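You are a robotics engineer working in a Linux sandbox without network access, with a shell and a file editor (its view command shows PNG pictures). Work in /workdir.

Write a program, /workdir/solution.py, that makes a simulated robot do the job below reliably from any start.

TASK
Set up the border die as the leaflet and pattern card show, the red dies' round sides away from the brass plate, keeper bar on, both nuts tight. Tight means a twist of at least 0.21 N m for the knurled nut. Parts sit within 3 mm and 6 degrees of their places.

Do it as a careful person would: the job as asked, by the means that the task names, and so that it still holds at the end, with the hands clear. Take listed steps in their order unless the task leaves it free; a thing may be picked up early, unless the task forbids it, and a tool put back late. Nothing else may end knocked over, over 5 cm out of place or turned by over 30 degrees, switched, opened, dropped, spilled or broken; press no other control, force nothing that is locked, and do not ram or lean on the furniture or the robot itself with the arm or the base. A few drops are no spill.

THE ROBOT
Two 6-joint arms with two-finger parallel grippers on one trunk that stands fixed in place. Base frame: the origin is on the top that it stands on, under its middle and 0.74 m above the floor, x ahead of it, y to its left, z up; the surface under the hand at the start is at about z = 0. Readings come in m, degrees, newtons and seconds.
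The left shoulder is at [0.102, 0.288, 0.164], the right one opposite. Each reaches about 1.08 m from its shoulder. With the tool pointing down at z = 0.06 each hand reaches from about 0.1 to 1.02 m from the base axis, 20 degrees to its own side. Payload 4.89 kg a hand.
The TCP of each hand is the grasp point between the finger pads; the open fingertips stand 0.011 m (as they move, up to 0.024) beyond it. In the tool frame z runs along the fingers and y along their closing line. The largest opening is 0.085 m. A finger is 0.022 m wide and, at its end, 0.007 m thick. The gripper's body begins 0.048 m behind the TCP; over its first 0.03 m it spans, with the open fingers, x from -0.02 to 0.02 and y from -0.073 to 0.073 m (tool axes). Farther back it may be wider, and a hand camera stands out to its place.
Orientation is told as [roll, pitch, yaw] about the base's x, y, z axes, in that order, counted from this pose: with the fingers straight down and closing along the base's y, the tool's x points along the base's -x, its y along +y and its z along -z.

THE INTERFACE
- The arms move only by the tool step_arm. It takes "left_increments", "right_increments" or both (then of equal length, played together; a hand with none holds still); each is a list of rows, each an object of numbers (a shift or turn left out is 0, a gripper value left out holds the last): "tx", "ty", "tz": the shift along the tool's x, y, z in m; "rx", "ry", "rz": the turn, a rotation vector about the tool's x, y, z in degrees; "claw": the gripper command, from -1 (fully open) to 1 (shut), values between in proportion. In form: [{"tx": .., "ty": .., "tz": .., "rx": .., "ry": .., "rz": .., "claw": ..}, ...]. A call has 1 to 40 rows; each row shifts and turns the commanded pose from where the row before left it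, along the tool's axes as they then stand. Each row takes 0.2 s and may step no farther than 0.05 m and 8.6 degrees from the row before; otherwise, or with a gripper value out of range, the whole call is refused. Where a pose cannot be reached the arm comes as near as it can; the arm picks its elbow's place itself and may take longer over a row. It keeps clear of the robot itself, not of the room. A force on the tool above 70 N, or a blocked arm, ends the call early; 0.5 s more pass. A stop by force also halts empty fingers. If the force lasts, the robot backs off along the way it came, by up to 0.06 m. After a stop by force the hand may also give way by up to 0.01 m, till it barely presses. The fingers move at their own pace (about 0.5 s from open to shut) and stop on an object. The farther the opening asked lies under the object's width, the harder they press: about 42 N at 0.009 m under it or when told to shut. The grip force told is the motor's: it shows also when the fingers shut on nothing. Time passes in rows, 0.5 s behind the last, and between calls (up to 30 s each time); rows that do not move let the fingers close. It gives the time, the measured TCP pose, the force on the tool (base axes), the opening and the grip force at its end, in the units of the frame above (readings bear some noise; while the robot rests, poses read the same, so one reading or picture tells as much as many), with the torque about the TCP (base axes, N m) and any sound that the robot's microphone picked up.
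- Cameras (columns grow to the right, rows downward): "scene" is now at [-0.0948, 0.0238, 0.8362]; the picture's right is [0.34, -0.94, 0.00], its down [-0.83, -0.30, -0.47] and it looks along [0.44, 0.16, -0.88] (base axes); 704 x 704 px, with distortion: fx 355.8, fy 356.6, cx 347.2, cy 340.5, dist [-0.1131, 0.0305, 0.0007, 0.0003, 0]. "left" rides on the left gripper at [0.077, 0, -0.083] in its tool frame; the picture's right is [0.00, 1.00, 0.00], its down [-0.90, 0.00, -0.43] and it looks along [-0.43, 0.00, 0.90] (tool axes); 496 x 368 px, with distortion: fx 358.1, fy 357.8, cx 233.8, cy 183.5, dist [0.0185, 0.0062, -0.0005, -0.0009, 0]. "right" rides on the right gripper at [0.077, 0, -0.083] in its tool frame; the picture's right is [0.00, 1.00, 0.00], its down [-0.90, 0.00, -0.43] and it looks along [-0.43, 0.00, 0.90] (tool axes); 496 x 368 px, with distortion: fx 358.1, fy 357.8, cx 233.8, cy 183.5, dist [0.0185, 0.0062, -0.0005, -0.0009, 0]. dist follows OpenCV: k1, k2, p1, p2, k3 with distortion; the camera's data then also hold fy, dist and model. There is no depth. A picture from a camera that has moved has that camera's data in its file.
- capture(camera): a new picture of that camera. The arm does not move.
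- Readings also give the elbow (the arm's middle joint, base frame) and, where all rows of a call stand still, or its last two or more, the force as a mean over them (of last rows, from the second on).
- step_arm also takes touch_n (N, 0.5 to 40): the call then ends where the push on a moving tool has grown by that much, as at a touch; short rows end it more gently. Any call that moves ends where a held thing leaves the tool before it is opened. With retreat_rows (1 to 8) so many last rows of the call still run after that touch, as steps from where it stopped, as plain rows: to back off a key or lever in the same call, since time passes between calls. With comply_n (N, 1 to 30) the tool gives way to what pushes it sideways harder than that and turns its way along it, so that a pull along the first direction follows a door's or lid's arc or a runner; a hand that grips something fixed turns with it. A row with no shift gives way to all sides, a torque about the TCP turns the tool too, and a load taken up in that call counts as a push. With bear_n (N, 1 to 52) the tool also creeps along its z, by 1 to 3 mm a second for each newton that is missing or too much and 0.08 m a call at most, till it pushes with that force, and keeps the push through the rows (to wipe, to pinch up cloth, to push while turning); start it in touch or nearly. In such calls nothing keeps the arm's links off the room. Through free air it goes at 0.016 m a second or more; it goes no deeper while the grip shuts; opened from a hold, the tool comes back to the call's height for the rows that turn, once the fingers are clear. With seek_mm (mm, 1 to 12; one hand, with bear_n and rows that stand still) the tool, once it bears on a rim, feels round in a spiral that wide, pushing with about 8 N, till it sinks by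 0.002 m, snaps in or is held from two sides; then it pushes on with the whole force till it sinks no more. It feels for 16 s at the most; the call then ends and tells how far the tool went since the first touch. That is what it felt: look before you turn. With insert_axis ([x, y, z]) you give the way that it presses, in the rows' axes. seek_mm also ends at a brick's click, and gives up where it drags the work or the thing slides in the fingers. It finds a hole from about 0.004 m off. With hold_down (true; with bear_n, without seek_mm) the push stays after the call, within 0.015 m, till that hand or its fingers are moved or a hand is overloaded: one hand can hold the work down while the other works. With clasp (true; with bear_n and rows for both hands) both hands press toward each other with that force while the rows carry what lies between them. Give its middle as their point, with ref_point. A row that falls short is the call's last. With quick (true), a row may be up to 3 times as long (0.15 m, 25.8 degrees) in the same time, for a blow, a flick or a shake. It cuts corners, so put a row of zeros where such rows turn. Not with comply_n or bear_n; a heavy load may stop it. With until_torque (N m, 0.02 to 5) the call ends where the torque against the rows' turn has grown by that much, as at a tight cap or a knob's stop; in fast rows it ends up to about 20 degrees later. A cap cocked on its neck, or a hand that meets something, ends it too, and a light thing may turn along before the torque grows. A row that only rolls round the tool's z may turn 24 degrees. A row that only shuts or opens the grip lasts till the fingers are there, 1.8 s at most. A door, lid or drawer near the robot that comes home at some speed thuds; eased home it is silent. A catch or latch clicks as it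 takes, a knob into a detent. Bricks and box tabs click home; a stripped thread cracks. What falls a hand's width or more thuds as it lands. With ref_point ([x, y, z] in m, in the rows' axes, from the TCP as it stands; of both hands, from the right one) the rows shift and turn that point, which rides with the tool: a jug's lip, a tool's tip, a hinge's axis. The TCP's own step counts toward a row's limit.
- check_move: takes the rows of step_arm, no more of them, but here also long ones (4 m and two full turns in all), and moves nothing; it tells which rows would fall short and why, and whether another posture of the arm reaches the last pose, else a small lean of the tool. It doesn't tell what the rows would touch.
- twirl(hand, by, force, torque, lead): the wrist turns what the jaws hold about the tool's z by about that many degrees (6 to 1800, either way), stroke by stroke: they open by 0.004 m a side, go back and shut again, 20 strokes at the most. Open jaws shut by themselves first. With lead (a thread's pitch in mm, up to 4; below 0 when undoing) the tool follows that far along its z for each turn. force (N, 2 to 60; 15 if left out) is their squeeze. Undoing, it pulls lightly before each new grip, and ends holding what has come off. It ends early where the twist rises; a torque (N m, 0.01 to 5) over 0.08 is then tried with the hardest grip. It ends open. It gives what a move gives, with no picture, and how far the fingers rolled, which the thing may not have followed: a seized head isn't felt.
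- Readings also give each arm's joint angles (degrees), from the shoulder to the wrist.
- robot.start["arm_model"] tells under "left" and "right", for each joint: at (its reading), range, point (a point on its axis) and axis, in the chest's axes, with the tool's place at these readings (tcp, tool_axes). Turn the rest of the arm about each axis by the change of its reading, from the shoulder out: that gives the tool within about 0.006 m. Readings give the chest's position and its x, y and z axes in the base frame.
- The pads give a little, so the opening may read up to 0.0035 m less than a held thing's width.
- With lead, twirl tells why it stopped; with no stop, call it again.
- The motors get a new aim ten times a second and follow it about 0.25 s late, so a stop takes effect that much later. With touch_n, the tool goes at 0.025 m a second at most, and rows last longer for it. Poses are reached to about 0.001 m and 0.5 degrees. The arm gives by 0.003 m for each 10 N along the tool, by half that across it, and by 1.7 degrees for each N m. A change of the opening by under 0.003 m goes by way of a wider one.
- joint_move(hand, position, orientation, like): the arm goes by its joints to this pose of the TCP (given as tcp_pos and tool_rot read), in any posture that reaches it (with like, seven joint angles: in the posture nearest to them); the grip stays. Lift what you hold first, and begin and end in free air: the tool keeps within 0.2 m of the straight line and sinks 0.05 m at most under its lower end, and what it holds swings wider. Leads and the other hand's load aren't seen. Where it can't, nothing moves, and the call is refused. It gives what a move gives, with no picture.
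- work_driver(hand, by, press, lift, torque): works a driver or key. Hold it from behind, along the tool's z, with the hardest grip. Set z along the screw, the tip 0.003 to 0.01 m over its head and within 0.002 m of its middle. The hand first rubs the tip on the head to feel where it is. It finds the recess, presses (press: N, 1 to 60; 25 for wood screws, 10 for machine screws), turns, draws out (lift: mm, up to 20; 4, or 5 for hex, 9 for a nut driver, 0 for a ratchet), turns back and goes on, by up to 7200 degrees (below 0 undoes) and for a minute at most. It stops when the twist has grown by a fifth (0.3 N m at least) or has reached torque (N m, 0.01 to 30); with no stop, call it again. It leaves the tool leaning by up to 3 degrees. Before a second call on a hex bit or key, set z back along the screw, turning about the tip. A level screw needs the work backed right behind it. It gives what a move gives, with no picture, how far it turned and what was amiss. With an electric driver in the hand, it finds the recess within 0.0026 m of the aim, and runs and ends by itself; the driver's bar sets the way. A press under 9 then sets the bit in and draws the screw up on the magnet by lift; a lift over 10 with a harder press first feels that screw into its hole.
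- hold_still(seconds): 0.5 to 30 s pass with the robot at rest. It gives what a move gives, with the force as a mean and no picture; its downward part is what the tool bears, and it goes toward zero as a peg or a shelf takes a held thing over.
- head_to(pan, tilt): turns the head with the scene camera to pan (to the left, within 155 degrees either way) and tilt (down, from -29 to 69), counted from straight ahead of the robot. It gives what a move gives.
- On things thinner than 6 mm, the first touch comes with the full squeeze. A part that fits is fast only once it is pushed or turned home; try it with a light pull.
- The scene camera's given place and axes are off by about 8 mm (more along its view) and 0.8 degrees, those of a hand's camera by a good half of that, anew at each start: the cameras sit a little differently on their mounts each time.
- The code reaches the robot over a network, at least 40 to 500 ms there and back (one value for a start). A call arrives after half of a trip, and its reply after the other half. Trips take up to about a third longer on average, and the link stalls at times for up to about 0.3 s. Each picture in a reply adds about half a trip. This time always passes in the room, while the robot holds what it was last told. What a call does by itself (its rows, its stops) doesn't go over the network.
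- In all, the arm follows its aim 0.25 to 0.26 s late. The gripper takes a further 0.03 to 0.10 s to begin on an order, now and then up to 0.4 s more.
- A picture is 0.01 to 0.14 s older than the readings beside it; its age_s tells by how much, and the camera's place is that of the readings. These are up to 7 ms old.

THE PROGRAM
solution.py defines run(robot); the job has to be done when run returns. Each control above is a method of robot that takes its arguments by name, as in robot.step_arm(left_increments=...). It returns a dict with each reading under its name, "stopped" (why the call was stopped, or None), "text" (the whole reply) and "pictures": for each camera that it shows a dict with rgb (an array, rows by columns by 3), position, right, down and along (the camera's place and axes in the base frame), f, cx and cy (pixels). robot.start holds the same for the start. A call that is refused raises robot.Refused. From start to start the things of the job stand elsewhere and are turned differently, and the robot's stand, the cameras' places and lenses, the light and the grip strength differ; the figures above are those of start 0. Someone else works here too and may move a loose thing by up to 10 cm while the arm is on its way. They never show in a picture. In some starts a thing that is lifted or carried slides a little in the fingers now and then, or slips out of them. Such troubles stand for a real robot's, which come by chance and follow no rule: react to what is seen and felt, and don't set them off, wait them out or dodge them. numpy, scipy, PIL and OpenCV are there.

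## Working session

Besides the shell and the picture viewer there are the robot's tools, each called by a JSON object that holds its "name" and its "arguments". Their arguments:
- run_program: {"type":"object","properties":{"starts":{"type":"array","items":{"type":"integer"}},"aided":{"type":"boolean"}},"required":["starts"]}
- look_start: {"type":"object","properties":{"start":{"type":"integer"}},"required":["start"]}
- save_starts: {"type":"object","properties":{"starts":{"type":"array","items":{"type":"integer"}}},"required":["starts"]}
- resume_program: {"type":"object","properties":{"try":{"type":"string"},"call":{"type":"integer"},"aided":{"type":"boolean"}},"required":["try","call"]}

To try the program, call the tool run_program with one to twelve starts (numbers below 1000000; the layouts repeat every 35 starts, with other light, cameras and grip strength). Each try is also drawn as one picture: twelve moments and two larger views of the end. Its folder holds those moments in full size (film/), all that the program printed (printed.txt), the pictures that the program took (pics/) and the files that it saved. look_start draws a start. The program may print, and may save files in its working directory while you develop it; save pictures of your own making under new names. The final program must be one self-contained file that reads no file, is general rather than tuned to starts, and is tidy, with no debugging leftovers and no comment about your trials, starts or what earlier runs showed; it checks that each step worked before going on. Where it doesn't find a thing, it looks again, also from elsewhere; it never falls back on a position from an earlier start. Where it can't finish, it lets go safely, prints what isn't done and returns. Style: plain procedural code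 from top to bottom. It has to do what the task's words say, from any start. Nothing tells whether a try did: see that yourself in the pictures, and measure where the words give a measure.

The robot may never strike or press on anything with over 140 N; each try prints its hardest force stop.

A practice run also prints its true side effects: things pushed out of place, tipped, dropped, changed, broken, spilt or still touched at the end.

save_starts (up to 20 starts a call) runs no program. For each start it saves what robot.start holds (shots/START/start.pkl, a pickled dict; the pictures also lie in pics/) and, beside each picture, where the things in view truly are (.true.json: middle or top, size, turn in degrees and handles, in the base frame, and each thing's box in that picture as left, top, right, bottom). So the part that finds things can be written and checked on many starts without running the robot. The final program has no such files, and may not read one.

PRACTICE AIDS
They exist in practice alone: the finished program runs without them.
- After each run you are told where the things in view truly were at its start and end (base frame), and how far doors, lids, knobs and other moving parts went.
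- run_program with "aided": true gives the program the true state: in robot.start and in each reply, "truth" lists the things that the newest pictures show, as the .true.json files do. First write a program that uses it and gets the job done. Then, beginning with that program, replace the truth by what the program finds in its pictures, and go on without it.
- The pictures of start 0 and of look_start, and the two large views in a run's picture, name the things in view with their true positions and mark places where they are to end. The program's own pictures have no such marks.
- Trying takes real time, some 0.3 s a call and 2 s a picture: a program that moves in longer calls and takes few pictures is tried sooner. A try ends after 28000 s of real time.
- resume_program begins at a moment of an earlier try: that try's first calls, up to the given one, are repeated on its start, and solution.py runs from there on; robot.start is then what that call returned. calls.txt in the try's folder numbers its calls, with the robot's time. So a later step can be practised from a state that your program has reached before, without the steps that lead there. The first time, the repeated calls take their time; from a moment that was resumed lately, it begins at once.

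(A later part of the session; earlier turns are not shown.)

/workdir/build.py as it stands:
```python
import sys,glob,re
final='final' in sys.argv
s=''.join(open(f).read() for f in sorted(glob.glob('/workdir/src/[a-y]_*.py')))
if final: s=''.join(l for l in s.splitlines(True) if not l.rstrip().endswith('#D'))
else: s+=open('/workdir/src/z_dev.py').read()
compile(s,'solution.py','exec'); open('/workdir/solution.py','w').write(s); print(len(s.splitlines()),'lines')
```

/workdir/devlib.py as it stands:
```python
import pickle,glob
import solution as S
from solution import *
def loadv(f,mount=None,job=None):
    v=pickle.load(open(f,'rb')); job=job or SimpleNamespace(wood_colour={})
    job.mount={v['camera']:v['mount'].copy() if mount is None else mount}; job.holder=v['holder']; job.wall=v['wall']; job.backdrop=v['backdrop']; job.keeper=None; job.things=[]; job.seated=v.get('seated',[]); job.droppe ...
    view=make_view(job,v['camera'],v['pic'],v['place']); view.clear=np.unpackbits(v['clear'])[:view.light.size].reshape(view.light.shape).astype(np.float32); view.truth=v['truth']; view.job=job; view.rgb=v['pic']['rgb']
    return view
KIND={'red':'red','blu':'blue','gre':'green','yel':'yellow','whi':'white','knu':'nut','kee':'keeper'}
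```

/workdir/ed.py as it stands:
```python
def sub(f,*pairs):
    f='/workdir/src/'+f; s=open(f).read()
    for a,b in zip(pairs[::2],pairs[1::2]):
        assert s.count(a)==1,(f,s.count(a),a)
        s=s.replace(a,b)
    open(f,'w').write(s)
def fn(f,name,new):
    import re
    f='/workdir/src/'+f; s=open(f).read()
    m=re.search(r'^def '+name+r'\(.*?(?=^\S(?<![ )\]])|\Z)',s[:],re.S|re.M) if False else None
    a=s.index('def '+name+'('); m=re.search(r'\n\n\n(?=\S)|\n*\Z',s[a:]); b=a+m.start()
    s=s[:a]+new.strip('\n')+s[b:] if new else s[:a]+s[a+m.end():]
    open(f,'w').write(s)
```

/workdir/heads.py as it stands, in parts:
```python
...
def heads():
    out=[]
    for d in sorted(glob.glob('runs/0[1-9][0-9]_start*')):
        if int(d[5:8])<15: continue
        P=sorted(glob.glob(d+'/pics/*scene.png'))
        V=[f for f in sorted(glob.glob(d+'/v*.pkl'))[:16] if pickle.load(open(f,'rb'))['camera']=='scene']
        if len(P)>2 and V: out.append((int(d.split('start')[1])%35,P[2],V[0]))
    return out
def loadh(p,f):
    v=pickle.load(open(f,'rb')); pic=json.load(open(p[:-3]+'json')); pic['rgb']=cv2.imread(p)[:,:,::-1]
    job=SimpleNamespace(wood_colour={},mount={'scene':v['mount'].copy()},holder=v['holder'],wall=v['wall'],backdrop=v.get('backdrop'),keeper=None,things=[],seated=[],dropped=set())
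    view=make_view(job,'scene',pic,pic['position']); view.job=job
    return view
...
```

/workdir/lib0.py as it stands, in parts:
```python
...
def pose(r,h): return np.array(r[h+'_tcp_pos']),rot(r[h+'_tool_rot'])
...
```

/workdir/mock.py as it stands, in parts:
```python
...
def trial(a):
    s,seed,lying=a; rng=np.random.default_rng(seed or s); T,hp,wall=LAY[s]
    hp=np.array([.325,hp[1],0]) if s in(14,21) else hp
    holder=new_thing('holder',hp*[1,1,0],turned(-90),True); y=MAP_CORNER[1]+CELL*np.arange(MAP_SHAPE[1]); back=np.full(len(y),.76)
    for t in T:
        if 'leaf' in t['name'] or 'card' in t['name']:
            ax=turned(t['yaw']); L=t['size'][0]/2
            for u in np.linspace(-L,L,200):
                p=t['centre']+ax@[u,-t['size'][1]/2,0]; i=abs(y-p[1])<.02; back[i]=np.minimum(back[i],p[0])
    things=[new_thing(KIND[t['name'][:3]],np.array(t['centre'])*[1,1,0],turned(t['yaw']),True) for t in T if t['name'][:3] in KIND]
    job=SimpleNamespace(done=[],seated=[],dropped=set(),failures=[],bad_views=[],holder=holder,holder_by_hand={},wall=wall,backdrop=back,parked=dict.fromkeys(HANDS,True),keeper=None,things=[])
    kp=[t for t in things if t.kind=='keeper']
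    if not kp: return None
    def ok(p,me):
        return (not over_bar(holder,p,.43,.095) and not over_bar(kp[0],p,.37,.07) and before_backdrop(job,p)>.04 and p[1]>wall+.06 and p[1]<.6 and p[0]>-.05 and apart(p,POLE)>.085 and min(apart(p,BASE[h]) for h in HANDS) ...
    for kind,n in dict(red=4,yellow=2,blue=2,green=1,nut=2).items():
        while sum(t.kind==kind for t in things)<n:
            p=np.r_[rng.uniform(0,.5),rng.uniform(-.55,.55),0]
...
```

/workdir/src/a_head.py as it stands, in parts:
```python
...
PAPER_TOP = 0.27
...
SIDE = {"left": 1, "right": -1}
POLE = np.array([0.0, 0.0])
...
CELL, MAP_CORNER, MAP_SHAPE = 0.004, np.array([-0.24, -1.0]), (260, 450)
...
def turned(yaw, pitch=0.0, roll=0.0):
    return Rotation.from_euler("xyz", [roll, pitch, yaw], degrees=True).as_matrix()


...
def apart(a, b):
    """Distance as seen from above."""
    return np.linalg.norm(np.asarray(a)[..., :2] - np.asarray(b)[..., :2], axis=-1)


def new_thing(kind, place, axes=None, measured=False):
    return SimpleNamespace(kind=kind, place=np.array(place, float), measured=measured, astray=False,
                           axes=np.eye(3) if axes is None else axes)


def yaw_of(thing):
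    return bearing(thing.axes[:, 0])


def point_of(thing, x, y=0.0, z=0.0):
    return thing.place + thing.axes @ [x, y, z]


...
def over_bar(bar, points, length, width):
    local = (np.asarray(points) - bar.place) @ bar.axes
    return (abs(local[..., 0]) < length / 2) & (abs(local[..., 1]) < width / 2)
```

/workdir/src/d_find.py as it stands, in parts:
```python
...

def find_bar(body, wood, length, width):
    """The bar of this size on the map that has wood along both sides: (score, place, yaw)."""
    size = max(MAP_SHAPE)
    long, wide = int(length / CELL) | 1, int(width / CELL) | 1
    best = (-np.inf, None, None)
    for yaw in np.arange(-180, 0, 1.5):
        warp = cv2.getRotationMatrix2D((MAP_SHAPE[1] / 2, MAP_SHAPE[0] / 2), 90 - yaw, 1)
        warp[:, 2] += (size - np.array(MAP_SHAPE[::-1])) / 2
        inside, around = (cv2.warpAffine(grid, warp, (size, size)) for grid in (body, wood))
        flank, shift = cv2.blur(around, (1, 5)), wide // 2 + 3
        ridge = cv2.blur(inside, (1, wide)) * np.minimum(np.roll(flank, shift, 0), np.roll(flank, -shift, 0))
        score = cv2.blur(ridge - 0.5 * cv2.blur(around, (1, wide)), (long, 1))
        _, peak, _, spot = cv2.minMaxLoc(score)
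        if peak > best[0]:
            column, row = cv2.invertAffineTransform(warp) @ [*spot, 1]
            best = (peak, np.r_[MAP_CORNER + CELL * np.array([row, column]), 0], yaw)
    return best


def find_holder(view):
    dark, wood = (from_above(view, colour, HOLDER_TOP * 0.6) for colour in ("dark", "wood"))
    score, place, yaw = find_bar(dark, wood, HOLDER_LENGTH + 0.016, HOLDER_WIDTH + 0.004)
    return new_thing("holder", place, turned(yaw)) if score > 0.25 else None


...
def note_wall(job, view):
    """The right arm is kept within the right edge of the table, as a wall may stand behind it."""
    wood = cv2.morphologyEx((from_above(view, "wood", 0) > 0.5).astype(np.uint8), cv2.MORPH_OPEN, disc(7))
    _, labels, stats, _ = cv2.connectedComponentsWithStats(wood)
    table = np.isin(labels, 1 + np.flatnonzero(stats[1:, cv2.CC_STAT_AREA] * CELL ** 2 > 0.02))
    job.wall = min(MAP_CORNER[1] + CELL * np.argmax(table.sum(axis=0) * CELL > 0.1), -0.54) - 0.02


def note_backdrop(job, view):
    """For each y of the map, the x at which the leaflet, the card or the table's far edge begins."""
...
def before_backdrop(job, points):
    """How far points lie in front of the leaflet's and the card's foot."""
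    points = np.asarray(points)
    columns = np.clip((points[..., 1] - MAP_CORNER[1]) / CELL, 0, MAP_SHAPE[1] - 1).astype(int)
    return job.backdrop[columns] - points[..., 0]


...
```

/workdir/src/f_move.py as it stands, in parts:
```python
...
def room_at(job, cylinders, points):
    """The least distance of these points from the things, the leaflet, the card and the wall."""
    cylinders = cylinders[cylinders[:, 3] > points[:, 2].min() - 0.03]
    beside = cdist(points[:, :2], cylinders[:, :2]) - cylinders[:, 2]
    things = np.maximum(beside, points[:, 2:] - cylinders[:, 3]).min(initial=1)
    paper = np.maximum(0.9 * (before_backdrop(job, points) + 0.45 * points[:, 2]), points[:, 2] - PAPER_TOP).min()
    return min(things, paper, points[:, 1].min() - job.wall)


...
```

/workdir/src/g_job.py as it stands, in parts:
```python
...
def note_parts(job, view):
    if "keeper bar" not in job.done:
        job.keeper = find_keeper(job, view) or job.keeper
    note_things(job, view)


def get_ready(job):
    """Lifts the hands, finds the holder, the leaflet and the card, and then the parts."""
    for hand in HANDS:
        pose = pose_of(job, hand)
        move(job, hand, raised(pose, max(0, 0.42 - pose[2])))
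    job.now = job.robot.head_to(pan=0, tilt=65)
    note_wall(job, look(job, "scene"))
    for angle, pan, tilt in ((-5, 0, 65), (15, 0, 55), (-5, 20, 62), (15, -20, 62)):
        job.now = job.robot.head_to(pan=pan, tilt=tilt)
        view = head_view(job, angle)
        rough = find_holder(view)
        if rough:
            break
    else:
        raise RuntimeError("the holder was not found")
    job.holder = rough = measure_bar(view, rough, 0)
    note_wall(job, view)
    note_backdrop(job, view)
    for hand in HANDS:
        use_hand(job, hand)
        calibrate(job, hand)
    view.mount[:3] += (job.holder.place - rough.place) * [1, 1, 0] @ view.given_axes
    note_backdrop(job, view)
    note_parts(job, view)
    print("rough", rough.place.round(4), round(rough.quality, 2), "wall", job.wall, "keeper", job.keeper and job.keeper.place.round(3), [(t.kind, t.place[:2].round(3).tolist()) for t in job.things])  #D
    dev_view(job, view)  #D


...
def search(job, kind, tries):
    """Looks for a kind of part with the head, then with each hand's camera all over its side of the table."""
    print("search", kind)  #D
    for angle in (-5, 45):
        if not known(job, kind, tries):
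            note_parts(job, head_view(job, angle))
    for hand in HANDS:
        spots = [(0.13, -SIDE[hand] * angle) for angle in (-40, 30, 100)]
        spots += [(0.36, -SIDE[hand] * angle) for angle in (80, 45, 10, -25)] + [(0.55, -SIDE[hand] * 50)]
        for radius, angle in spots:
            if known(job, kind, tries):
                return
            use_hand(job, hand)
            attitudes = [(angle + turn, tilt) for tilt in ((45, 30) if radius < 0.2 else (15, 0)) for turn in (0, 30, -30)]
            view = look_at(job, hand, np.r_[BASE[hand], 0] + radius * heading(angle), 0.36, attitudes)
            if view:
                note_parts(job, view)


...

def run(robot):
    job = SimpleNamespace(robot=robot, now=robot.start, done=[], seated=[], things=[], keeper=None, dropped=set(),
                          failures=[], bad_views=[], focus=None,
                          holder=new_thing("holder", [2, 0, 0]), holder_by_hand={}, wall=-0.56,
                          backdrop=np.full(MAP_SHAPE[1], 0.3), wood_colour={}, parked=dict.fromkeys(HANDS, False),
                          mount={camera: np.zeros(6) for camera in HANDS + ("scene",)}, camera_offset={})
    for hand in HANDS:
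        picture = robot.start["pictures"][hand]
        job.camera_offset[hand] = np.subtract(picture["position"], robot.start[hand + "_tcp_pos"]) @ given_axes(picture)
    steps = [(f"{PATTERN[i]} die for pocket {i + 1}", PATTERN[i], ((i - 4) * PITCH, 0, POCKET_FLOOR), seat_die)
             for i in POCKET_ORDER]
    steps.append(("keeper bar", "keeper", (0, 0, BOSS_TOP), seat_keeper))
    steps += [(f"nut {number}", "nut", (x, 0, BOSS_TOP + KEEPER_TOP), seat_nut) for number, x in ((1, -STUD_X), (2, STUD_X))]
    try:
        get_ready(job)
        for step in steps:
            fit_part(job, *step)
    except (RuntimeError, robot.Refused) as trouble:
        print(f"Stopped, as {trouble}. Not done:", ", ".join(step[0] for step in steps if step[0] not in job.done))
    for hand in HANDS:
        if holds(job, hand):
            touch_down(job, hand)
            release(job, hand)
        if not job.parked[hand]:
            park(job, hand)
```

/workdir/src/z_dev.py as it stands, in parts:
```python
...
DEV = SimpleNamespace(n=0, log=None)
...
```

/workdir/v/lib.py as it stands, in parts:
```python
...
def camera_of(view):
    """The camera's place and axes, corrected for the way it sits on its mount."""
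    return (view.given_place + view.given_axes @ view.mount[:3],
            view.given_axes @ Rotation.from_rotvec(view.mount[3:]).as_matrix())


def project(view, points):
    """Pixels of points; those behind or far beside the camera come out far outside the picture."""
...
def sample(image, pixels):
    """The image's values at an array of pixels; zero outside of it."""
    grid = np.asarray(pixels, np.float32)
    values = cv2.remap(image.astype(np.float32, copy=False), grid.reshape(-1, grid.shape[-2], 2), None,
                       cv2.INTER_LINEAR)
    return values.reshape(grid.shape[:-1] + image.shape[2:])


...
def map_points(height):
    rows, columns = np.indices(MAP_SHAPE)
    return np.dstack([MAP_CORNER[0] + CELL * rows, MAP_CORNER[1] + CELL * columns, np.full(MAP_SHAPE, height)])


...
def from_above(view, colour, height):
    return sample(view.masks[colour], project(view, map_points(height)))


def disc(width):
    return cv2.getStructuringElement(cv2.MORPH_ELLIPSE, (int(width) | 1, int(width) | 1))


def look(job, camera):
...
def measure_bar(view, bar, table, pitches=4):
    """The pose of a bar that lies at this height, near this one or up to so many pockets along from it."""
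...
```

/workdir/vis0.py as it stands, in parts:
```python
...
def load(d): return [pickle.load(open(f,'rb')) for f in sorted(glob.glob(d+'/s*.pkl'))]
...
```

View /workdir/v/a.jpg

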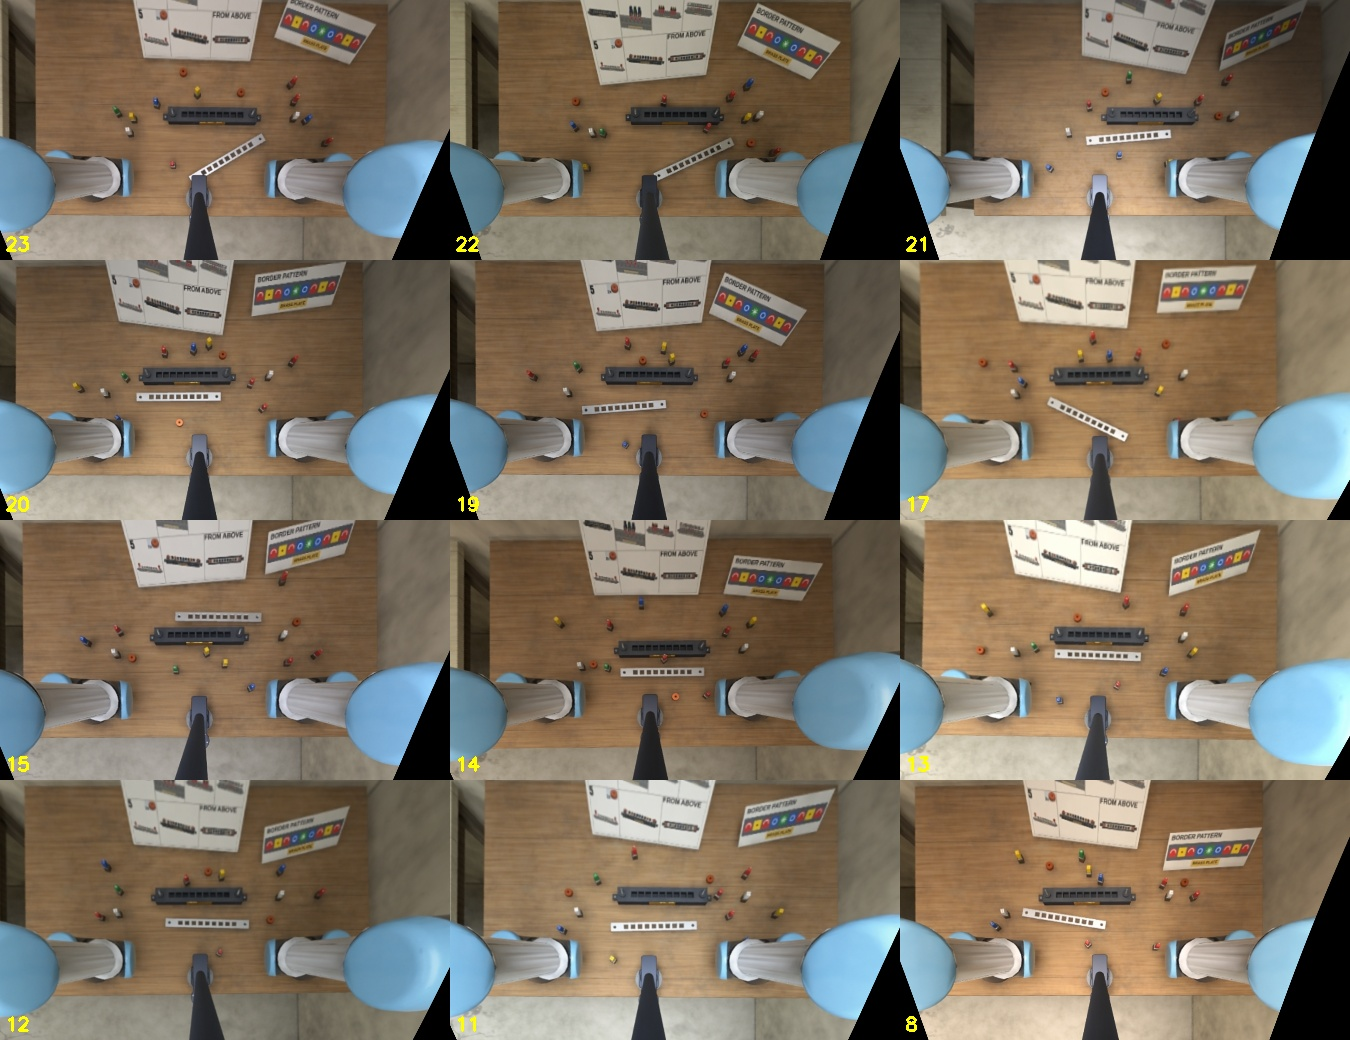

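```bash
cd /workdir && mkdir -p src_027 && cp src/* src_027/ && grep -n "backdrop\|PAPER_TOP" src/*.py mock.py devlib.py | cut -c1-190
```

```text
src/a_head.py:31:PAPER_TOP = 0.27
src/d_find.py:71:def note_backdrop(job, view):
src/d_find.py:80:    job.backdrop = cv2.erode(foot[None], np.ones((1, 11)))[0]
src/d_find.py:83:def before_backdrop(job, points):
src/d_find.py:87:    return job.backdrop[columns] - points[..., 0]
src/d_find.py:101:    return (before_backdrop(job, blob.place) < -0.005 or blob.place[1] < job.wall or apart(blob.place, POLE) < 0.05
src/f_move.py:63:    paper = np.maximum(0.9 * (before_backdrop(job, points) + 0.45 * points[:, 2]), points[:, 2] - PAPER_TOP).min()
src/f_move.py:169:    place = pose[:2] - [max(0, 0.14 - before_backdrop(job, pose)) * (pose[2] < 0.3), 0]
src/g_job.py:108:    note_backdrop(job, view)
src/g_job.py:113:    note_backdrop(job, view)
src/g_job.py:121:    doubt = 2 * (not thing.measured and before_backdrop(job, thing.place) < 0.025)
src/g_job.py:417:                    and before_backdrop(job, place) > 0.06):
src/g_job.py:608:                          backdrop=np.full(MAP_SHAPE[1], 0.3), wood_colour={}, parked=dict.fromkeys(HANDS, False),
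src/z_dev.py:13:                         clear=np.packbits(view.clear > 0), holder=job.holder, seated=job.seated, dropped=job.dropped, wall=job.wall, backdrop=job.backdrop,
src/z_dev.py:24:            dot(np.c_[job.backdrop, y, 0 * y], (0, 0, 255)); dot(np.c_[y, job.wall + 0 * y, 0 * y], (255, 0, 0))
mock.py:47:    job=SimpleNamespace(done=[],seated=[],dropped=set(),failures=[],bad_views=[],holder=holder,holder_by_hand={},wall=wall,backdrop=back,parked=dict.fromkeys(HANDS,True),keeper=No
mock.py:51:        return (not over_bar(holder,p,.43,.095) and not over_bar(kp[0],p,.37,.07) and before_backdrop(job,p)>.04 and p[1]>wall+.06 and p[1]<.6 and p[0]>-.05 and apart(p,POLE)>.085
devlib.py:6:    job.mount={v['camera']:v['mount'].copy() if mount is None else mount}; job.holder=v['holder']; job.wall=v['wall']; job.backdrop=v['backdrop']; job.keeper=None; job.things=[];
```

```bash
cd /workdir && python - <<'E'
from ed import *
sub('a_head.py','PAPER_TOP = 0.27\n','''
# The leaflet and the card on their stands (length, depth, top), and how far they lean back for each m of height.
SHEETS, SHEET_LEAN = ((0.42, 0.2, 0.27), (0.32, 0.088, 0.105)), 0.45
''')
fn('d_find.py','find_bar','''
def best_on_map(grids, yaws, score_of):
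    """Turns the maps so that each yaw in turn runs along their rows and scores them: the best (score, place, yaw)."""
    size, best = max(MAP_SHAPE), (-np.inf, None, None)
    for yaw in yaws:
        warp = cv2.getRotationMatrix2D((MAP_SHAPE[1] / 2, MAP_SHAPE[0] / 2), 90 - yaw, 1)
        warp[:, 2] += (size - np.array(MAP_SHAPE[::-1])) / 2
        _, peak, _, spot = cv2.minMaxLoc(score_of(*(cv2.warpAffine(grid, warp, (size, size)) for grid in grids)))
        if peak > best[0]:
            column, row = cv2.invertAffineTransform(warp) @ [*spot, 1]
            best = (peak, np.r_[MAP_CORNER + CELL * np.array([row, column]), 0], yaw)
    return best


def find_bar(body, wood, length, width):
    """The bar of this size on the map that has wood along both sides: (score, place, yaw)."""
    long, wide = int(length / CELL) | 1, int(width / CELL) | 1

    def score_of(inside, around):
        flank, shift = cv2.blur(around, (1, 5)), wide // 2 + 3
        ridge = cv2.blur(inside, (1, wide)) * np.minimum(np.roll(flank, shift, 0), np.roll(flank, -shift, 0))
        return cv2.blur(ridge - 0.5 * cv2.blur(around, (1, wide)), (long, 1))

    return best_on_map((body, wood), np.arange(-180, 0, 1.5), score_of)


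def find_sheets(job, view, holder):
    """The leaflet and the card, each by its foot: a straight edge of its length, with wood before it."""
    points, wood = map_points(0), from_above(view, "wood", 0)
    covered = cv2.morphologyEx((wood < 0.5).astype(np.uint8), cv2.MORPH_OPEN, disc(0.07 / CELL))
    paper = (1 - wood) * cv2.dilate(covered, disc(0.06 / CELL))
    paper *= (points[..., 0] > holder.place[0] + 0.06) & (points[..., 0] < job.far - 0.03) & (points[..., 1] > job.wall)
    sheets = []
    for size in SHEETS:
        def score_of(behind, before):
            step = np.roll(cv2.blur(behind, (1, 5)), 3, 0) * np.roll(cv2.blur(before, (1, 5)), -3, 0)
            return cv2.blur(step, (int(size[0] / CELL) | 1, 1))

        score, place, yaw = best_on_map((paper, wood), np.arange(-135, -45, 1.0), score_of)
        if score < 0.4:
            return None
        sheets.append(new_thing("sheet", place, turned(yaw)))
        sheets[-1].size, sheets[-1].score = size, score
        paper *= ~over_bar(sheets[-1], points, size[0] + 0.02, 0.1)
    return sheets
''')
fn('d_find.py','note_wall','''
def note_walls(job, view):
    """The arms are kept within the right and the far edge of the table, as walls may stand behind them."""
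    wood = cv2.morphologyEx((from_above(view, "wood", 0) > 0.5).astype(np.uint8), cv2.MORPH_OPEN, disc(7))
    _, labels, stats, _ = cv2.connectedComponentsWithStats(wood)
    table = np.isin(labels, 1 + np.flatnonzero(stats[1:, cv2.CC_STAT_AREA] * CELL ** 2 > 0.02))
    job.wall = min(MAP_CORNER[1] + CELL * np.argmax(table.sum(axis=0) * CELL > 0.1), -0.54) - 0.02
    job.far = MAP_CORNER[0] + CELL * (MAP_SHAPE[0] - np.argmax(table.sum(axis=1)[::-1] * CELL > 0.1))
''')
fn('d_find.py','note_backdrop','')
fn('d_find.py','before_backdrop','''
def from_sheets(job, points):
    """The least distance of these points from the leaflet and the card; below zero within or under one."""
    distances = []
    for sheet in job.sheets:
        along, back, up = ((np.atleast_2d(points) - sheet.place) @ sheet.axes).T
        length, depth, top = sheet.size
        distances.append(np.max([abs(along) - length / 2 - 0.005, 0.9 * (SHEET_LEAN * up - back), back - depth,
                                 up - top], axis=0))
    return np.min(distances)
''')
sub('d_find.py','''    return (before_backdrop(job, blob.place) < -0.005 or blob.place[1] < job.wall or apart(blob.place, POLE) < 0.05
            or min(''','''    return (from_sheets(job, np.linspace(camera_of(view)[0], blob.place, 200)) < -0.004
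            or blob.place[0] > job.far or blob.place[1] < job.wall or apart(blob.place, POLE) < 0.05
            or min(''')
sub('f_move.py','''    paper = np.maximum(0.9 * (before_backdrop(job, points) + 0.45 * points[:, 2]), points[:, 2] - PAPER_TOP).min()
    return min(things, paper, points[:, 1].min() - job.wall)''','''    return min(things, from_sheets(job, points), points[:, 1].min() - job.wall, job.far - points[:, 0].max())''',
'the card and the wall."""','the card and the walls."""',
'0.14 - before_backdrop(job, pose))','0.14 - from_sheets(job, pose[:3] * [1, 1, 0]))')
sub('g_job.py','''    note_wall(job, look(job, "scene"))''','''    note_walls(job, look(job, "scene"))''',
'''        rough = find_holder(view)
        if rough:
            break
    else:
        raise RuntimeError("the holder was not found")
    job.holder = rough = measure_bar(view, rough, 0)
    note_wall(job, view)
    note_backdrop(job, view)
''','''        note_walls(job, view)
        rough = find_holder(view)
        sheets = rough and find_sheets(job, view, rough)
        if sheets:
            break
    else:
        raise RuntimeError("the holder, the leaflet and the card were not all found")
    rough = measure_bar(view, rough, 0)
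    job.holder, job.sheets = rough, sheets
''',
'''    note_backdrop(job, view)
    note_parts(job, view)''','''    job.sheets = find_sheets(job, view, job.holder) or job.sheets
    note_parts(job, view)''',
'before_backdrop(job, thing.place) < 0.025','from_sheets(job, thing.place) < 0.025',
'before_backdrop(job, place) > 0.06','from_sheets(job, place) > 0.06',
'''for angle in (80, 45, 10, -25)] + [(0.55, -SIDE[hand] * 50)]''','''for angle in (80, 45, 10, -25)]
        spots += [(0.55, -SIDE[hand] * angle) for angle in (50, 15, -15)]''',
'''def run(robot):
''','''def run(robot):
    unknown = SimpleNamespace(place=np.array([0.3, 0, 0]), axes=turned(-90), size=(3, 1, SHEETS[0][2]))
''',
'''holder_by_hand={}, wall=-0.56,
                          backdrop=np.full(MAP_SHAPE[1], 0.3), wood''','''holder_by_hand={}, wall=-0.56, far=0.8,
                          sheets=[unknown], wood''')
sub('z_dev.py','backdrop=job.backdrop,','sheets=job.sheets, far=job.far,',
'dot(np.c_[job.backdrop, y, 0 * y], (0, 0, 255)); ','''[dot(np.array([point_of(s, u * s.size[0], z * SHEET_LEAN, z) for u in np.linspace(-.5, .5, 40) for z in (0, s.size[2])]), (0, 0, 255)) for s in job.sheets]; ''')
E
python build.py; cat > v/t_sheets.py <<'E'
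import sys; sys.path.insert(0,'/workdir')
from heads import *
import time
L=pickle.load(open('lay.pkl','rb'))
for s,p,f in heads():
    v=loadh(p,f); j=v.job; note_walls(j,v); t0=time.time(); sh=find_sheets(j,v,j.holder); T={t['name'][:3]:t for t in L[s][0]}
    out=[]
    for x,n in zip(sh or [],('die','pat')):
        if n in T:
            t=T[n]; ax=turned(t['yaw']); foot=np.array(t['centre'])*[1,1,0]-ax[:,1]*t['size'][1]/2
            out.append((round(x.score,2),(((x.place-foot)@ax)[:2]*1000).round().tolist(),round(yaw_of(x)-t['yaw'])))
        else: out.append((round(x.score,2),x.place.round(2).tolist(),round(yaw_of(x))))
    print(s,p[5:8],'far',round(j.far,3),out,round(time.time()-t0,1))
E
python v/t_sheets.py
```

```text
1595 lines
0 018 far 0.756 [(0.98, [-6.0, 9.0], 0), (0.89, [20.0, 6.0], 1)] 0.4
2 018 far 0.796 [] 0.4
3 018 far 0.8 [(0.98, [-7.0, 11.0], 1), (0.82, [11.0, 15.0], 1)] 0.4
4 018 far 0.796 [(0.98, [-3.0, 3.0], -1), (0.6, [10.0, 2.0], -3)] 0.3
0 019 far 0.756 [(0.98, [-6.0, 9.0], 0), (0.91, [20.0, 6.0], 1)] 0.3
16 019 far 0.8 [(0.99, [-5.0, 7.0], 1), (0.5, [32.0, 16.0], -2)] 0.4
24 019 far 0.792 [(0.98, [-0.0, 4.0], 0), (0.4, [108.0, 12.0], 3)] 0.3
27 019 far 0.696 [(0.97, [0.0, 2.0], -1), (0.59, [8.0, -1.0], -3)] 0.3
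5 019 far 0.8 [] 0.3
7 019 far 0.796 [(0.97, [4.0, 7.0], 0), (0.56, [40.0, 5.0], 1)] 0.3
16 020 far 0.8 [(0.99, [-5.0, 7.0], 1), (0.49, [32.0, 16.0], -2)] 0.4
18 020 far 0.8 [(0.99, [-4.0, 5.0], 1), (0.45, [-12.0, 16.0], -1)] 0.3
24 020 far 0.792 [(0.98, [-0.0, 4.0], 0), (0.42, [104.0, 11.0], 3)] 0.3
34 020 far 0.784 [(0.98, [3.0, 2.0], 0), (0.79, [2.0, -1.0], 1)] 0.3
5 020 far 0.8 [] 0.4
9 020 far 0.78 [(0.96, [2.0, -4.0], 0), (0.77, [-5.0, -6.0], 0)] 0.4
34 021 far 0.788 [(0.98, [3.0, 2.0], 0), (0.7, [-35.0, 0.0], 0)] 0.4
5 021 far 0.8 [] 0.3
6 021 far 0.792 [(0.98, [2.0, 3.0], 0), (0.45, [0.51, -0.28, 0.0], -85)] 0.3
9 021 far 0.78 [(0.97, [2.0, -4.0], 0), (0.78, [-5.0, -6.0], 0)] 0.3
10 022 far 0.784 [(0.96, [-3.0, -2.0], 0), (0.46, [75.0, 4.0], 1)] 0.3
11 022 far 0.8 [] 0.3
12 022 far 0.78 [(0.96, [-3.0, -2.0], 0), (0.7, [-31.0, 3.0], 1)] 0.4
8 022 far 0.8 [(0.98, [1.0, 2.0], 1), (0.58, [0.45, -0.51, 0.0], -88)] 0.4
11 024 far 0.8 [] 0.4
12 024 far 0.78 [(0.97, [-7.0, -2.0], 0), (0.7, [-31.0, 3.0], 1)] 0.4
13 024 far 0.8 [] 0.4
14 024 far 0.728 [(0.94, [-1.0, -5.0], 0), (0.81, [-5.0, 2.0], 1)] 0.4
15 024 far 0.8 [(0.98, [1.0, 5.0], 1), (0.66, [27.0, 11.0], 0)] 0.4
17 027 far 0.8 [(0.96, [-5.0, 4.0], 0), (0.55, [0.59, -0.35, 0.0], -86)] 0.4
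19 027 far 0.796 [(0.99, [1.0, 4.0], 0), (0.91, [-0.0, -1.0], 0)] 0.4
20 027 far 0.788 [(0.95, [0.0, 2.0], 1), (0.55, [17.0, 9.0], -3)] 0.4
21 027 far 0.792 [(0.99, [0.0, 4.0], 0), (0.63, [3.0, -9.0], -5)] 0.3
22 027 far 0.796 [(0.98, [-1.0, 5.0], 0), (0.82, [4.0, 7.0], 0)] 0.3
23 027 far 0.8 [(0.96, [3.0, 7.0], 0), (0.79, [7.0, 3.0], -1)] 0.3
```

```bash
cd /workdir && cat > v/t2.py <<'E'
import sys; sys.path.insert(0,'/workdir')
from heads import *
ims=[]
H={s:(p,f) for s,p,f in heads()}
for s in (5,11,24,13,2,10):
    v=loadh(*H[s]); P=map_points(0)
    im=sample(v.image,project(v,P))[::-1,::-1,::-1].astype(np.uint8)[:110,230:]
    w=(from_above(v,'wood',0)*255)[::-1,::-1].astype(np.uint8)[:110,230:]
    ims.append(cv2.resize(np.hstack([im,np.dstack([w]*3)]),None,fx=1.7,fy=1.7))
cv2.imwrite('v/a.jpg',np.vstack([np.hstack(ims[i:i+2]) for i in (0,2,4)]))
E
python v/t2.py
```

```text
(no output)
```

View /workdir/v/a.jpg

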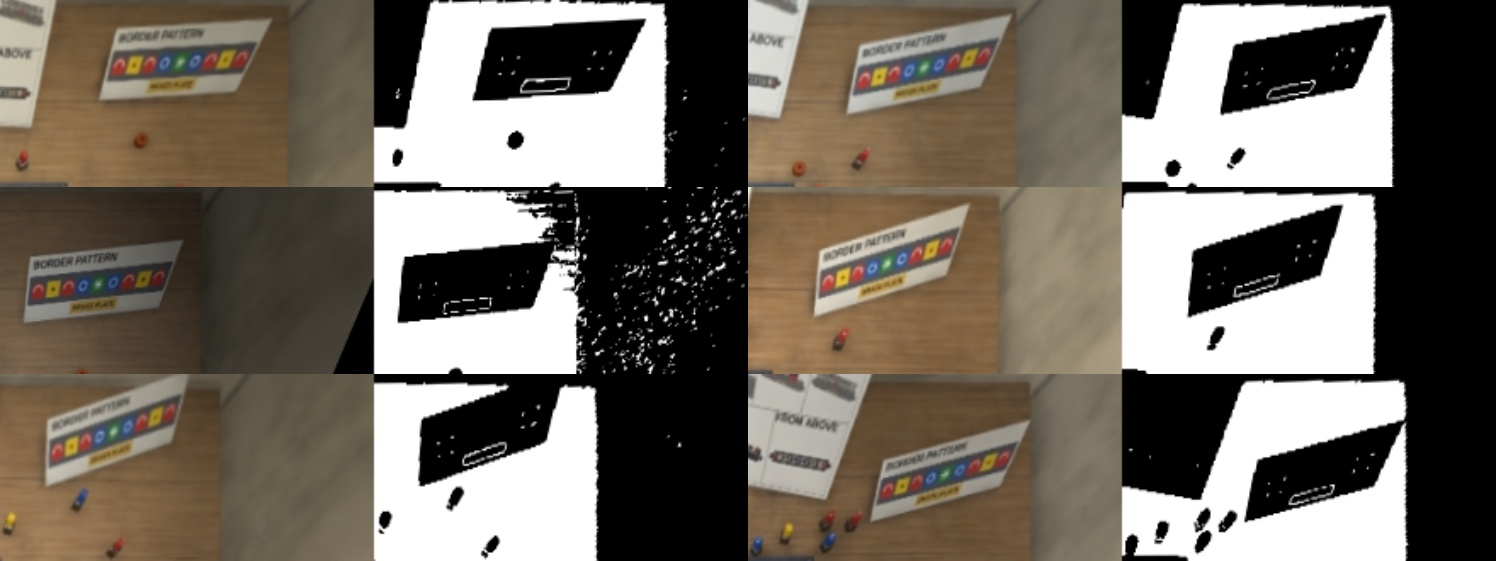

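```bash
cd /workdir && python - <<'E'
from ed import *
sub('d_find.py','''    points, wood = map_points(0), from_above(view, "wood", 0)
    covered = cv2.morphologyEx((wood < 0.5).astype(np.uint8), cv2.MORPH_OPEN, disc(0.07 / CELL))''','''    points, wood = map_points(0), cv2.morphologyEx(from_above(view, "wood", 0), cv2.MORPH_OPEN, disc(5))
    covered = cv2.morphologyEx((wood < 0.5).astype(np.uint8), cv2.MORPH_OPEN, disc(0.07 / CELL))''')
E
python build.py; python v/t_sheets.py | sort -n | awk '!s[$1]++'
```

```text
1595 lines
0 018 far 0.756 [(0.98, [-6.0, 9.0], 0), (0.98, [11.0, 4.0], 0)] 0.4
2 018 far 0.796 [(0.98, [-1.0, 3.0], 0), (0.96, [2.0, -8.0], 0)] 0.4
3 018 far 0.8 [(0.98, [-7.0, 11.0], 1), (0.98, [11.0, 15.0], 1)] 0.4
4 018 far 0.796 [(0.98, [-3.0, 3.0], -1), (0.96, [4.0, -1.0], 0)] 0.4
5 019 far 0.8 [(0.98, [-4.0, 6.0], -1), (0.96, [9.0, -0.0], 0)] 0.4
6 021 far 0.792 [(0.98, [2.0, 3.0], 0), (0.99, [0.51, -0.32, 0.0], -83)] 0.4
7 019 far 0.796 [(0.97, [4.0, 7.0], 0), (0.97, [17.0, 2.0], 0)] 0.4
8 022 far 0.8 [(0.98, [1.0, 2.0], 1), (0.99, [0.44, -0.42, 0.0], -87)] 0.3
9 020 far 0.78 [(0.96, [2.0, -4.0], 0), (0.95, [-5.0, -6.0], 0)] 0.3
10 022 far 0.784 [(0.96, [-3.0, -2.0], 0), (0.97, [3.0, 3.0], 1)] 0.4
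11 022 far 0.8 [(0.97, [-0.0, 4.0], 0), (0.98, [9.0, -3.0], 0)] 0.3
12 022 far 0.78 [(0.96, [-3.0, -2.0], 0), (0.94, [-8.0, 1.0], 0)] 0.4
13 024 far 0.8 [(0.98, [-1.0, 6.0], -1), (0.98, [14.0, -6.0], -1)] 0.4
14 024 far 0.728 [(0.94, [-1.0, -5.0], 0), (0.96, [-5.0, -2.0], 1)] 0.4
15 024 far 0.8 [(0.98, [1.0, 5.0], 1), (0.9, [11.0, 7.0], 0)] 0.4
16 019 far 0.8 [(0.99, [-5.0, 7.0], 1), (0.99, [16.0, 11.0], 1)] 0.4
17 027 far 0.8 [(0.96, [-5.0, 4.0], 0), (0.97, [0.59, -0.39, 0.0], -88)] 0.4
18 020 far 0.8 [(0.99, [-4.0, 5.0], 1), (0.98, [16.0, 12.0], 2)] 0.4
19 027 far 0.796 [(0.99, [1.0, 4.0], 0), (0.98, [-0.0, -1.0], 0)] 0.4
20 027 far 0.788 [(0.93, [0.0, 2.0], 0), (0.97, [9.0, 3.0], 1)] 0.4
21 027 far 0.792 [(0.99, [0.0, 4.0], 0), (0.79, [1.0, -11.0], -6)] 0.4
22 027 far 0.796 [(0.98, [-1.0, 5.0], 0), (0.97, [4.0, 3.0], 0)] 0.4
23 027 far 0.8 [(0.96, [3.0, 7.0], 0), (0.96, [3.0, -1.0], -1)] 0.4
24 019 far 0.792 [(0.98, [-0.0, 4.0], 0), (0.97, [2.0, 1.0], 1)] 0.4
27 019 far 0.696 [(0.97, [0.0, 2.0], -1), (0.96, [1.0, -9.0], -1)] 0.3
34 020 far 0.784 [(0.98, [3.0, 2.0], 0), (0.97, [4.0, -3.0], -1)] 0.3
```

```bash
cd /workdir && python - <<'E'
import re
s=open('mock.py').read()
a=s.index("    holder=new_thing('holder',hp*"); b=s.index("    things=[new_thing(KIND")
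s=s[:a]+'''    holder=new_thing('holder',hp*[1,1,0],turned(-90),True); sheets=[]
    for t in {t['name']:t for t in T}.values():
        if 'leaf' in t['name'] or 'card' in t['name']:
            ax=turned(t['yaw']); sheets.append(new_thing('sheet',np.array(t['centre'])*[1,1,0]-ax[:,1]*t['size'][1]/2,ax)); sheets[-1].size=SHEETS['card' in t['name']]
'''+s[b:]
s=s.replace('backdrop=back','sheets=sheets,far=.69 if s==27 else .78').replace('before_backdrop(job,p)>.04','from_sheets(job,p)>.025')
open('mock.py','w').write(s)
s=open('devlib.py').read().replace("job.backdrop=v['backdrop'];","job.sheets=v.get('sheets'); job.far=v.get('far',.8);")
open('devlib.py','w').write(s)
E
python - <<'E'
from ed import *
sub('d_find.py','''        sheets[-1].size, sheets[-1].score = size, score''','''        sheets[-1].size = size''')
E
python build.py; python mock.py one 34 0 | grep -A12 "nut 1" | cut -c1-120; time python mock.py 0,1 | cut -c1-200
```

```text
1595 lines
== nut 1 164
  plan nut right [  0.127   0.143   0.027 345.      0.   ] 0.44 True True
  plan nut right [  0.127   0.143   0.027 345.      0.   ] 0.21 True True
  took 0.028 20 [0.    0.    0.027] 0
  lowered -3.0 [ 0.  0. -3. -0.  0.] False 0
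== nut 2 178
  plan nut right [  0.53   -0.287   0.027 285.      0.   ] 2.01 True True
  plan nut right [  0.53   -0.287   0.027 285.      0.   ] 1.79 True True
  took 0.028 20 [0.    0.    0.027] 0
  lowered -3.0 [ 0.  0. -3. -0.  0.] False 0
Still running in the background as job /tmp/bash_jobs.1000/f9b0943c004f (pid 7071).
```

```bash
cd /workdir && cat > slips.py <<'E'
import glob,re,sys
for d in sorted(glob.glob('runs/0[1-9][0-9]_start*')):
    if int(d[5:8])<int(sys.argv[1]): continue
    try: L=open(d+'/dev.txt').read().splitlines()
    except: continue
    log={int(l.split()[0]):l for l in open(d+'/log.txt') if l[0].isdigit()}
    cur='';n=0;ev=[]
    for l in L:
        if l.startswith('=='): cur=l.split()[1]
        if l.startswith('  took'): n+=1
        if 'held thing left' in l and '!!' in l:
            c=int(l.split()[2]); m=re.search(r't=(\S+) \[(.*?)\]',log[c]); ev.append('%s#%d(z%s)'%(cur,n,m[2].split(',')[2][:5]))
        if l.startswith('  slid'): ev.append('~%s#%d'%(cur,n))
    print(d[5:],n,' '.join(ev))
E
python slips.py 16; grep -h "held thing" runs/0[12]*/log.txt | grep touch_n | cut -c1-150
```

```text
018_start0 11 
018_start2 14 
018_start3 13 
018_start4 15 red#10(z 0.13)
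019_start0 15 blue#3(z 0.13)
019_start16 8 
019_start18 0 
019_start24 4 blue#2(z 0.13)
019_start27 18 
019_start5 5 
019_start7 17 
019_start9 0 
020_start16 15 
020_start18 14 ~blue#2 ~yellow#5
020_start24 15 ~blue#2 red#8(z 0.12)
020_start34 13 ~blue#2
020_start5 20 ~yellow#7
020_start9 12 ~green#1 blue#2(z 0.13)
021_start34 14 
021_start5 22 red#8(z 0.13) red#11(z 0.13) red#13(z 0.13)
021_start6 12 
021_start9 19 red#10(z 0.13) red#12(z 0.13)
022_start10 32 ~red#26 ~nut#32
022_start11 4 
022_start12 1 
022_start8 41 keeper#34(z 0.09)
024_start11 19 ~red#13
024_start12 16 
024_start13 9 
024_start14 27 
024_start15 26 
027_start52 19 red#7(z 0.13) red#9(z 0.13) red#12(z 0.13)
027_start54 12 
027_start55 17 blue#3(z 0.13) yellow#7(z 0.13)
027_start56 15 
027_start57 15 
027_start58 13 
```

```bash
cd /workdir && grep -A32 "== keeper" runs/022_start8/dev.txt | cut -c1-160; grep -B4 -A2 "held thing" runs/022_start8/log.txt | cut -c1-220; cat /tmp/bash_jobs.1000/f9b0943c004f/stdout | tail -5
```

```text
== keeper bar 1201.1
  plan keeper right [  0.238   0.131   0.026 -97.5     0.   ] 0.41 True True
   measured keeper [ 0.2389  0.1419 -0.0001] -99.8 up 1.0 q 0.74
   vs truth #1003 [-0.1 -0.1 -0.1] yaw 0.2 tilt 0
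  plan keeper right [  0.239   0.142   0.026 -99.777   0.   ] 0.4 True True
   measured keeper [ 0.2387  0.142  -0.0001] -99.8 up 1.0 q 0.71
   vs truth #1006 [-0.3 -0.  -0.1] yaw 0.2 tilt 0
  plan keeper right [  0.239   0.142   0.026 -99.766   0.   ] 0.4 True True
  took 0.0341 39.9 [ 0.0002 -0.      0.0267] [-0.9, -0.5, 1.3]
  !! call 1019 stopped in row 2 (right hand): the held thing left the tool; the commanded pose is now the measured one
  plan keeper right [   0.24     0.143    0.026 -100.5      0.   ] 0.4 True True
   measured keeper [ 0.2388  0.142  -0.0001] -100.0 up 1.0 q 0.73
   vs truth #1026 [-0.2 -0.  -0.1] yaw 0.0 tilt 0
  plan keeper right [  0.239   0.142   0.026 -99.968   0.   ] 0.4 True True
  took 0.0341 40.3 [-0.0004  0.      0.0257] [-0.9, 0.5, 0.5]
  plan keeper right [   0.242    0.145    0.026 -102.       0.   ] 0.41 True True
   measured keeper [ 0.2435  0.1427 -0.0002] -102.1 up 1.0 q 0.73
   vs truth #1047 [ 0.5  0.7 -0.2] yaw -0.1 tilt 0
  plan keeper right [   0.244    0.143    0.026 -102.139    0.   ] 0.45 True True
  took 0.0341 38.9 [ 0.0004 -0.      0.0264] [-1.1, 1.4, 0.6]
  hold [-0.9  0.  -0.1] 1.2 q 0.63 0.58 79 72 0.0341
   vs truth #1061 [-0.1 -0.7 -0.3] yaw -0.2 tilt 0
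   true slide [-0.2  0.4 -0.4] tilt 0
  lowered -0.5 [-0.2 -0.5 -0.5 -0.1  0.2] False [0.3, -0.2, 4.2]
   vs truth #1070 [-0.2  0.8 -0.1] yaw -0.0 tilt 0
  shows [-0.     -0.0002 -0.    ] 0.78
== nut 1 1286.2
  plan nut left [  0.45    0.2     0.027 345.      0.   ] 0.54 True True
   measured nut [ 0.4508  0.1996 -0.    ] 0.0 up 1.0 q 0.75
   vs truth #1075 [-0.2  0.6 -0.5] yaw -31.0 tilt 0
  plan nut left [  0.451   0.2     0.027 345.      0.   ] 0.01 True True
  took 0.0299 39.6 [0.0001 0.     0.0267] [-1.0, 0.2, 1.3]
  DROP nut [ -0.024  -0.006   0.    -13.723   0.   ] [([0.23, 0.149, 0.014], 106.0, 90)]
1015 step_arm right t=1219.7 [0.2381, 0.1416, 0.0257] [0.0, 0.0, -100.0] F[0.5, -0.1, 0.7] M[0.01, 0.03, 0.01] w=0.0475 g=0.0 {'right_increments': 1, 'touch_n': 10} None | 
1016 step_arm right t=1220.5 [0.2392, 0.1417, 0.0266] [0.0, 0.0, -100.0] F[0.1, -0.4, 0.1] M[-0.01, -0.01, 0.01] w=0.0475 g=0.0 {'right_increments': 1, 'touch_n': 10} None | 
1017 step_arm right t=1222.0 [0.2391, 0.1418, 0.0267] [0.0, 0.1, -99.6] F[-0.9, -0.5, 1.3] M[-0.21, 0.1, -0.13] w=0.0341 g=39.9 {'right_increments': 1} None | 
1018 step_arm right t=1222.8 [0.2392, 0.1415, 0.037] [0.0, 0.1, -100.1] F[0.8, -0.9, 0.5] M[0.01, -0.01, 0.01] w=0.0341 g=0.0 {'right_increments': 1} None | 
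1019 step_arm right t=1224.0 [0.2391, 0.1415, 0.0959] [0.2, 0.2, -100.1] F[0.0, -0.4, -0.3] M[-0.02, 0.02, -0.02] w=0.0 g=31.0 {'right_increments': 2} stopped in row 2 (right hand): the held thing left the tool; the comm
1020 step_arm right t=1225.0 [0.2391, 0.1414, 0.0956] [0.2, 0.2, -100.1] F[-0.6, -0.2, -0.9] M[0.02, -0.02, 0.0] w=0.0478 g=0.1 {'right_increments': 1} None | 
1021 step_arm right t=1226.8 [0.2379, 0.141, 0.2438] [0.2, 0.2, -100.1] F[-0.6, -0.1, -0.7] M[-0.02, 0.01, -0.01] w=0.0478 g=0.1 {'right_increments': 6} None | 
  plan nut right [  0.53   -0.287   0.027 285.      0.   ] 2.01 True True
  plan nut right [  0.53   -0.287   0.027 285.      0.   ] 1.79 True True
  took 0.028 20 [0.    0.    0.027] 0
  lowered -3.0 [ 0.  0. -3. -0.  0.] False 0
```

```bash
cd /workdir && cat >> src/z_dev.py <<'E'


# state dumps, to resume from the start of a step
RESUME = None  #RESUME
_fit_part, _get_ready = fit_part, get_ready


def fit_part(job, name, *rest):
    if name in job.done:
        return
    if not RESUME:
        pickle.dump((DEV.n, {k: v for k, v in vars(job).items() if k not in ("robot", "now")}), open("j%02d.pkl" % len(job.done), "wb"))
    _fit_part(job, name, *rest)
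    if RESUME and name == LAST_STEP:
        raise RuntimeError("enough")


LAST_STEP = None  #LAST


def get_ready(job):
    if not RESUME:
        return _get_ready(job)
    import base64
    vars(job).update(pickle.loads(base64.b64decode(RESUME))[1])
E
cat > resume.py <<'E'
# resume.py RUN STEPNO [last step name]: builds a dev solution that goes on from that step; prints the call
import sys,pickle,base64,re,os
os.system('python /workdir/build.py >/dev/null')
b=open('/workdir/runs/%s/j%02d.pkl'%(sys.argv[1],int(sys.argv[2])),'rb').read()
s=open('/workdir/solution.py').read()
s=s.replace('RESUME = None','RESUME = %r'%base64.b64encode(b).decode())
if len(sys.argv)>3: s=s.replace('LAST_STEP = None','LAST_STEP = %r'%sys.argv[3])
open('/workdir/solution.py','w').write(s); print('call',pickle.loads(b)[0])
E
cat /tmp/bash_jobs.1000/f9b0943c004f/stdout | tail -4
```

```text
  plan nut right [  0.53   -0.287   0.027 285.      0.   ] 1.79 True True
  took 0.028 20 [0.    0.    0.027] 0
  lowered -3.0 [ 0.  0. -3. -0.  0.] False 0
```

```bash
cd /workdir && cat /tmp/bash_jobs.1000/f9b0943c004f/stdout | tail -6; cat /tmp/bash_jobs.1000/f9b0943c004f/stderr | tail; nproc; python build.py
```

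```text
  plan nut right [  0.53   -0.287   0.027 285.      0.   ] 2.01 True True
  plan nut right [  0.53   -0.287   0.027 285.      0.   ] 1.79 True True
  took 0.028 20 [0.    0.    0.027] 0
  lowered -3.0 [ 0.  0. -3. -0.  0.] False 0

70 trials; took 13.6

real	12m2.381s
user	21m24.549s
sys	2m20.338s
2
1620 lines
```

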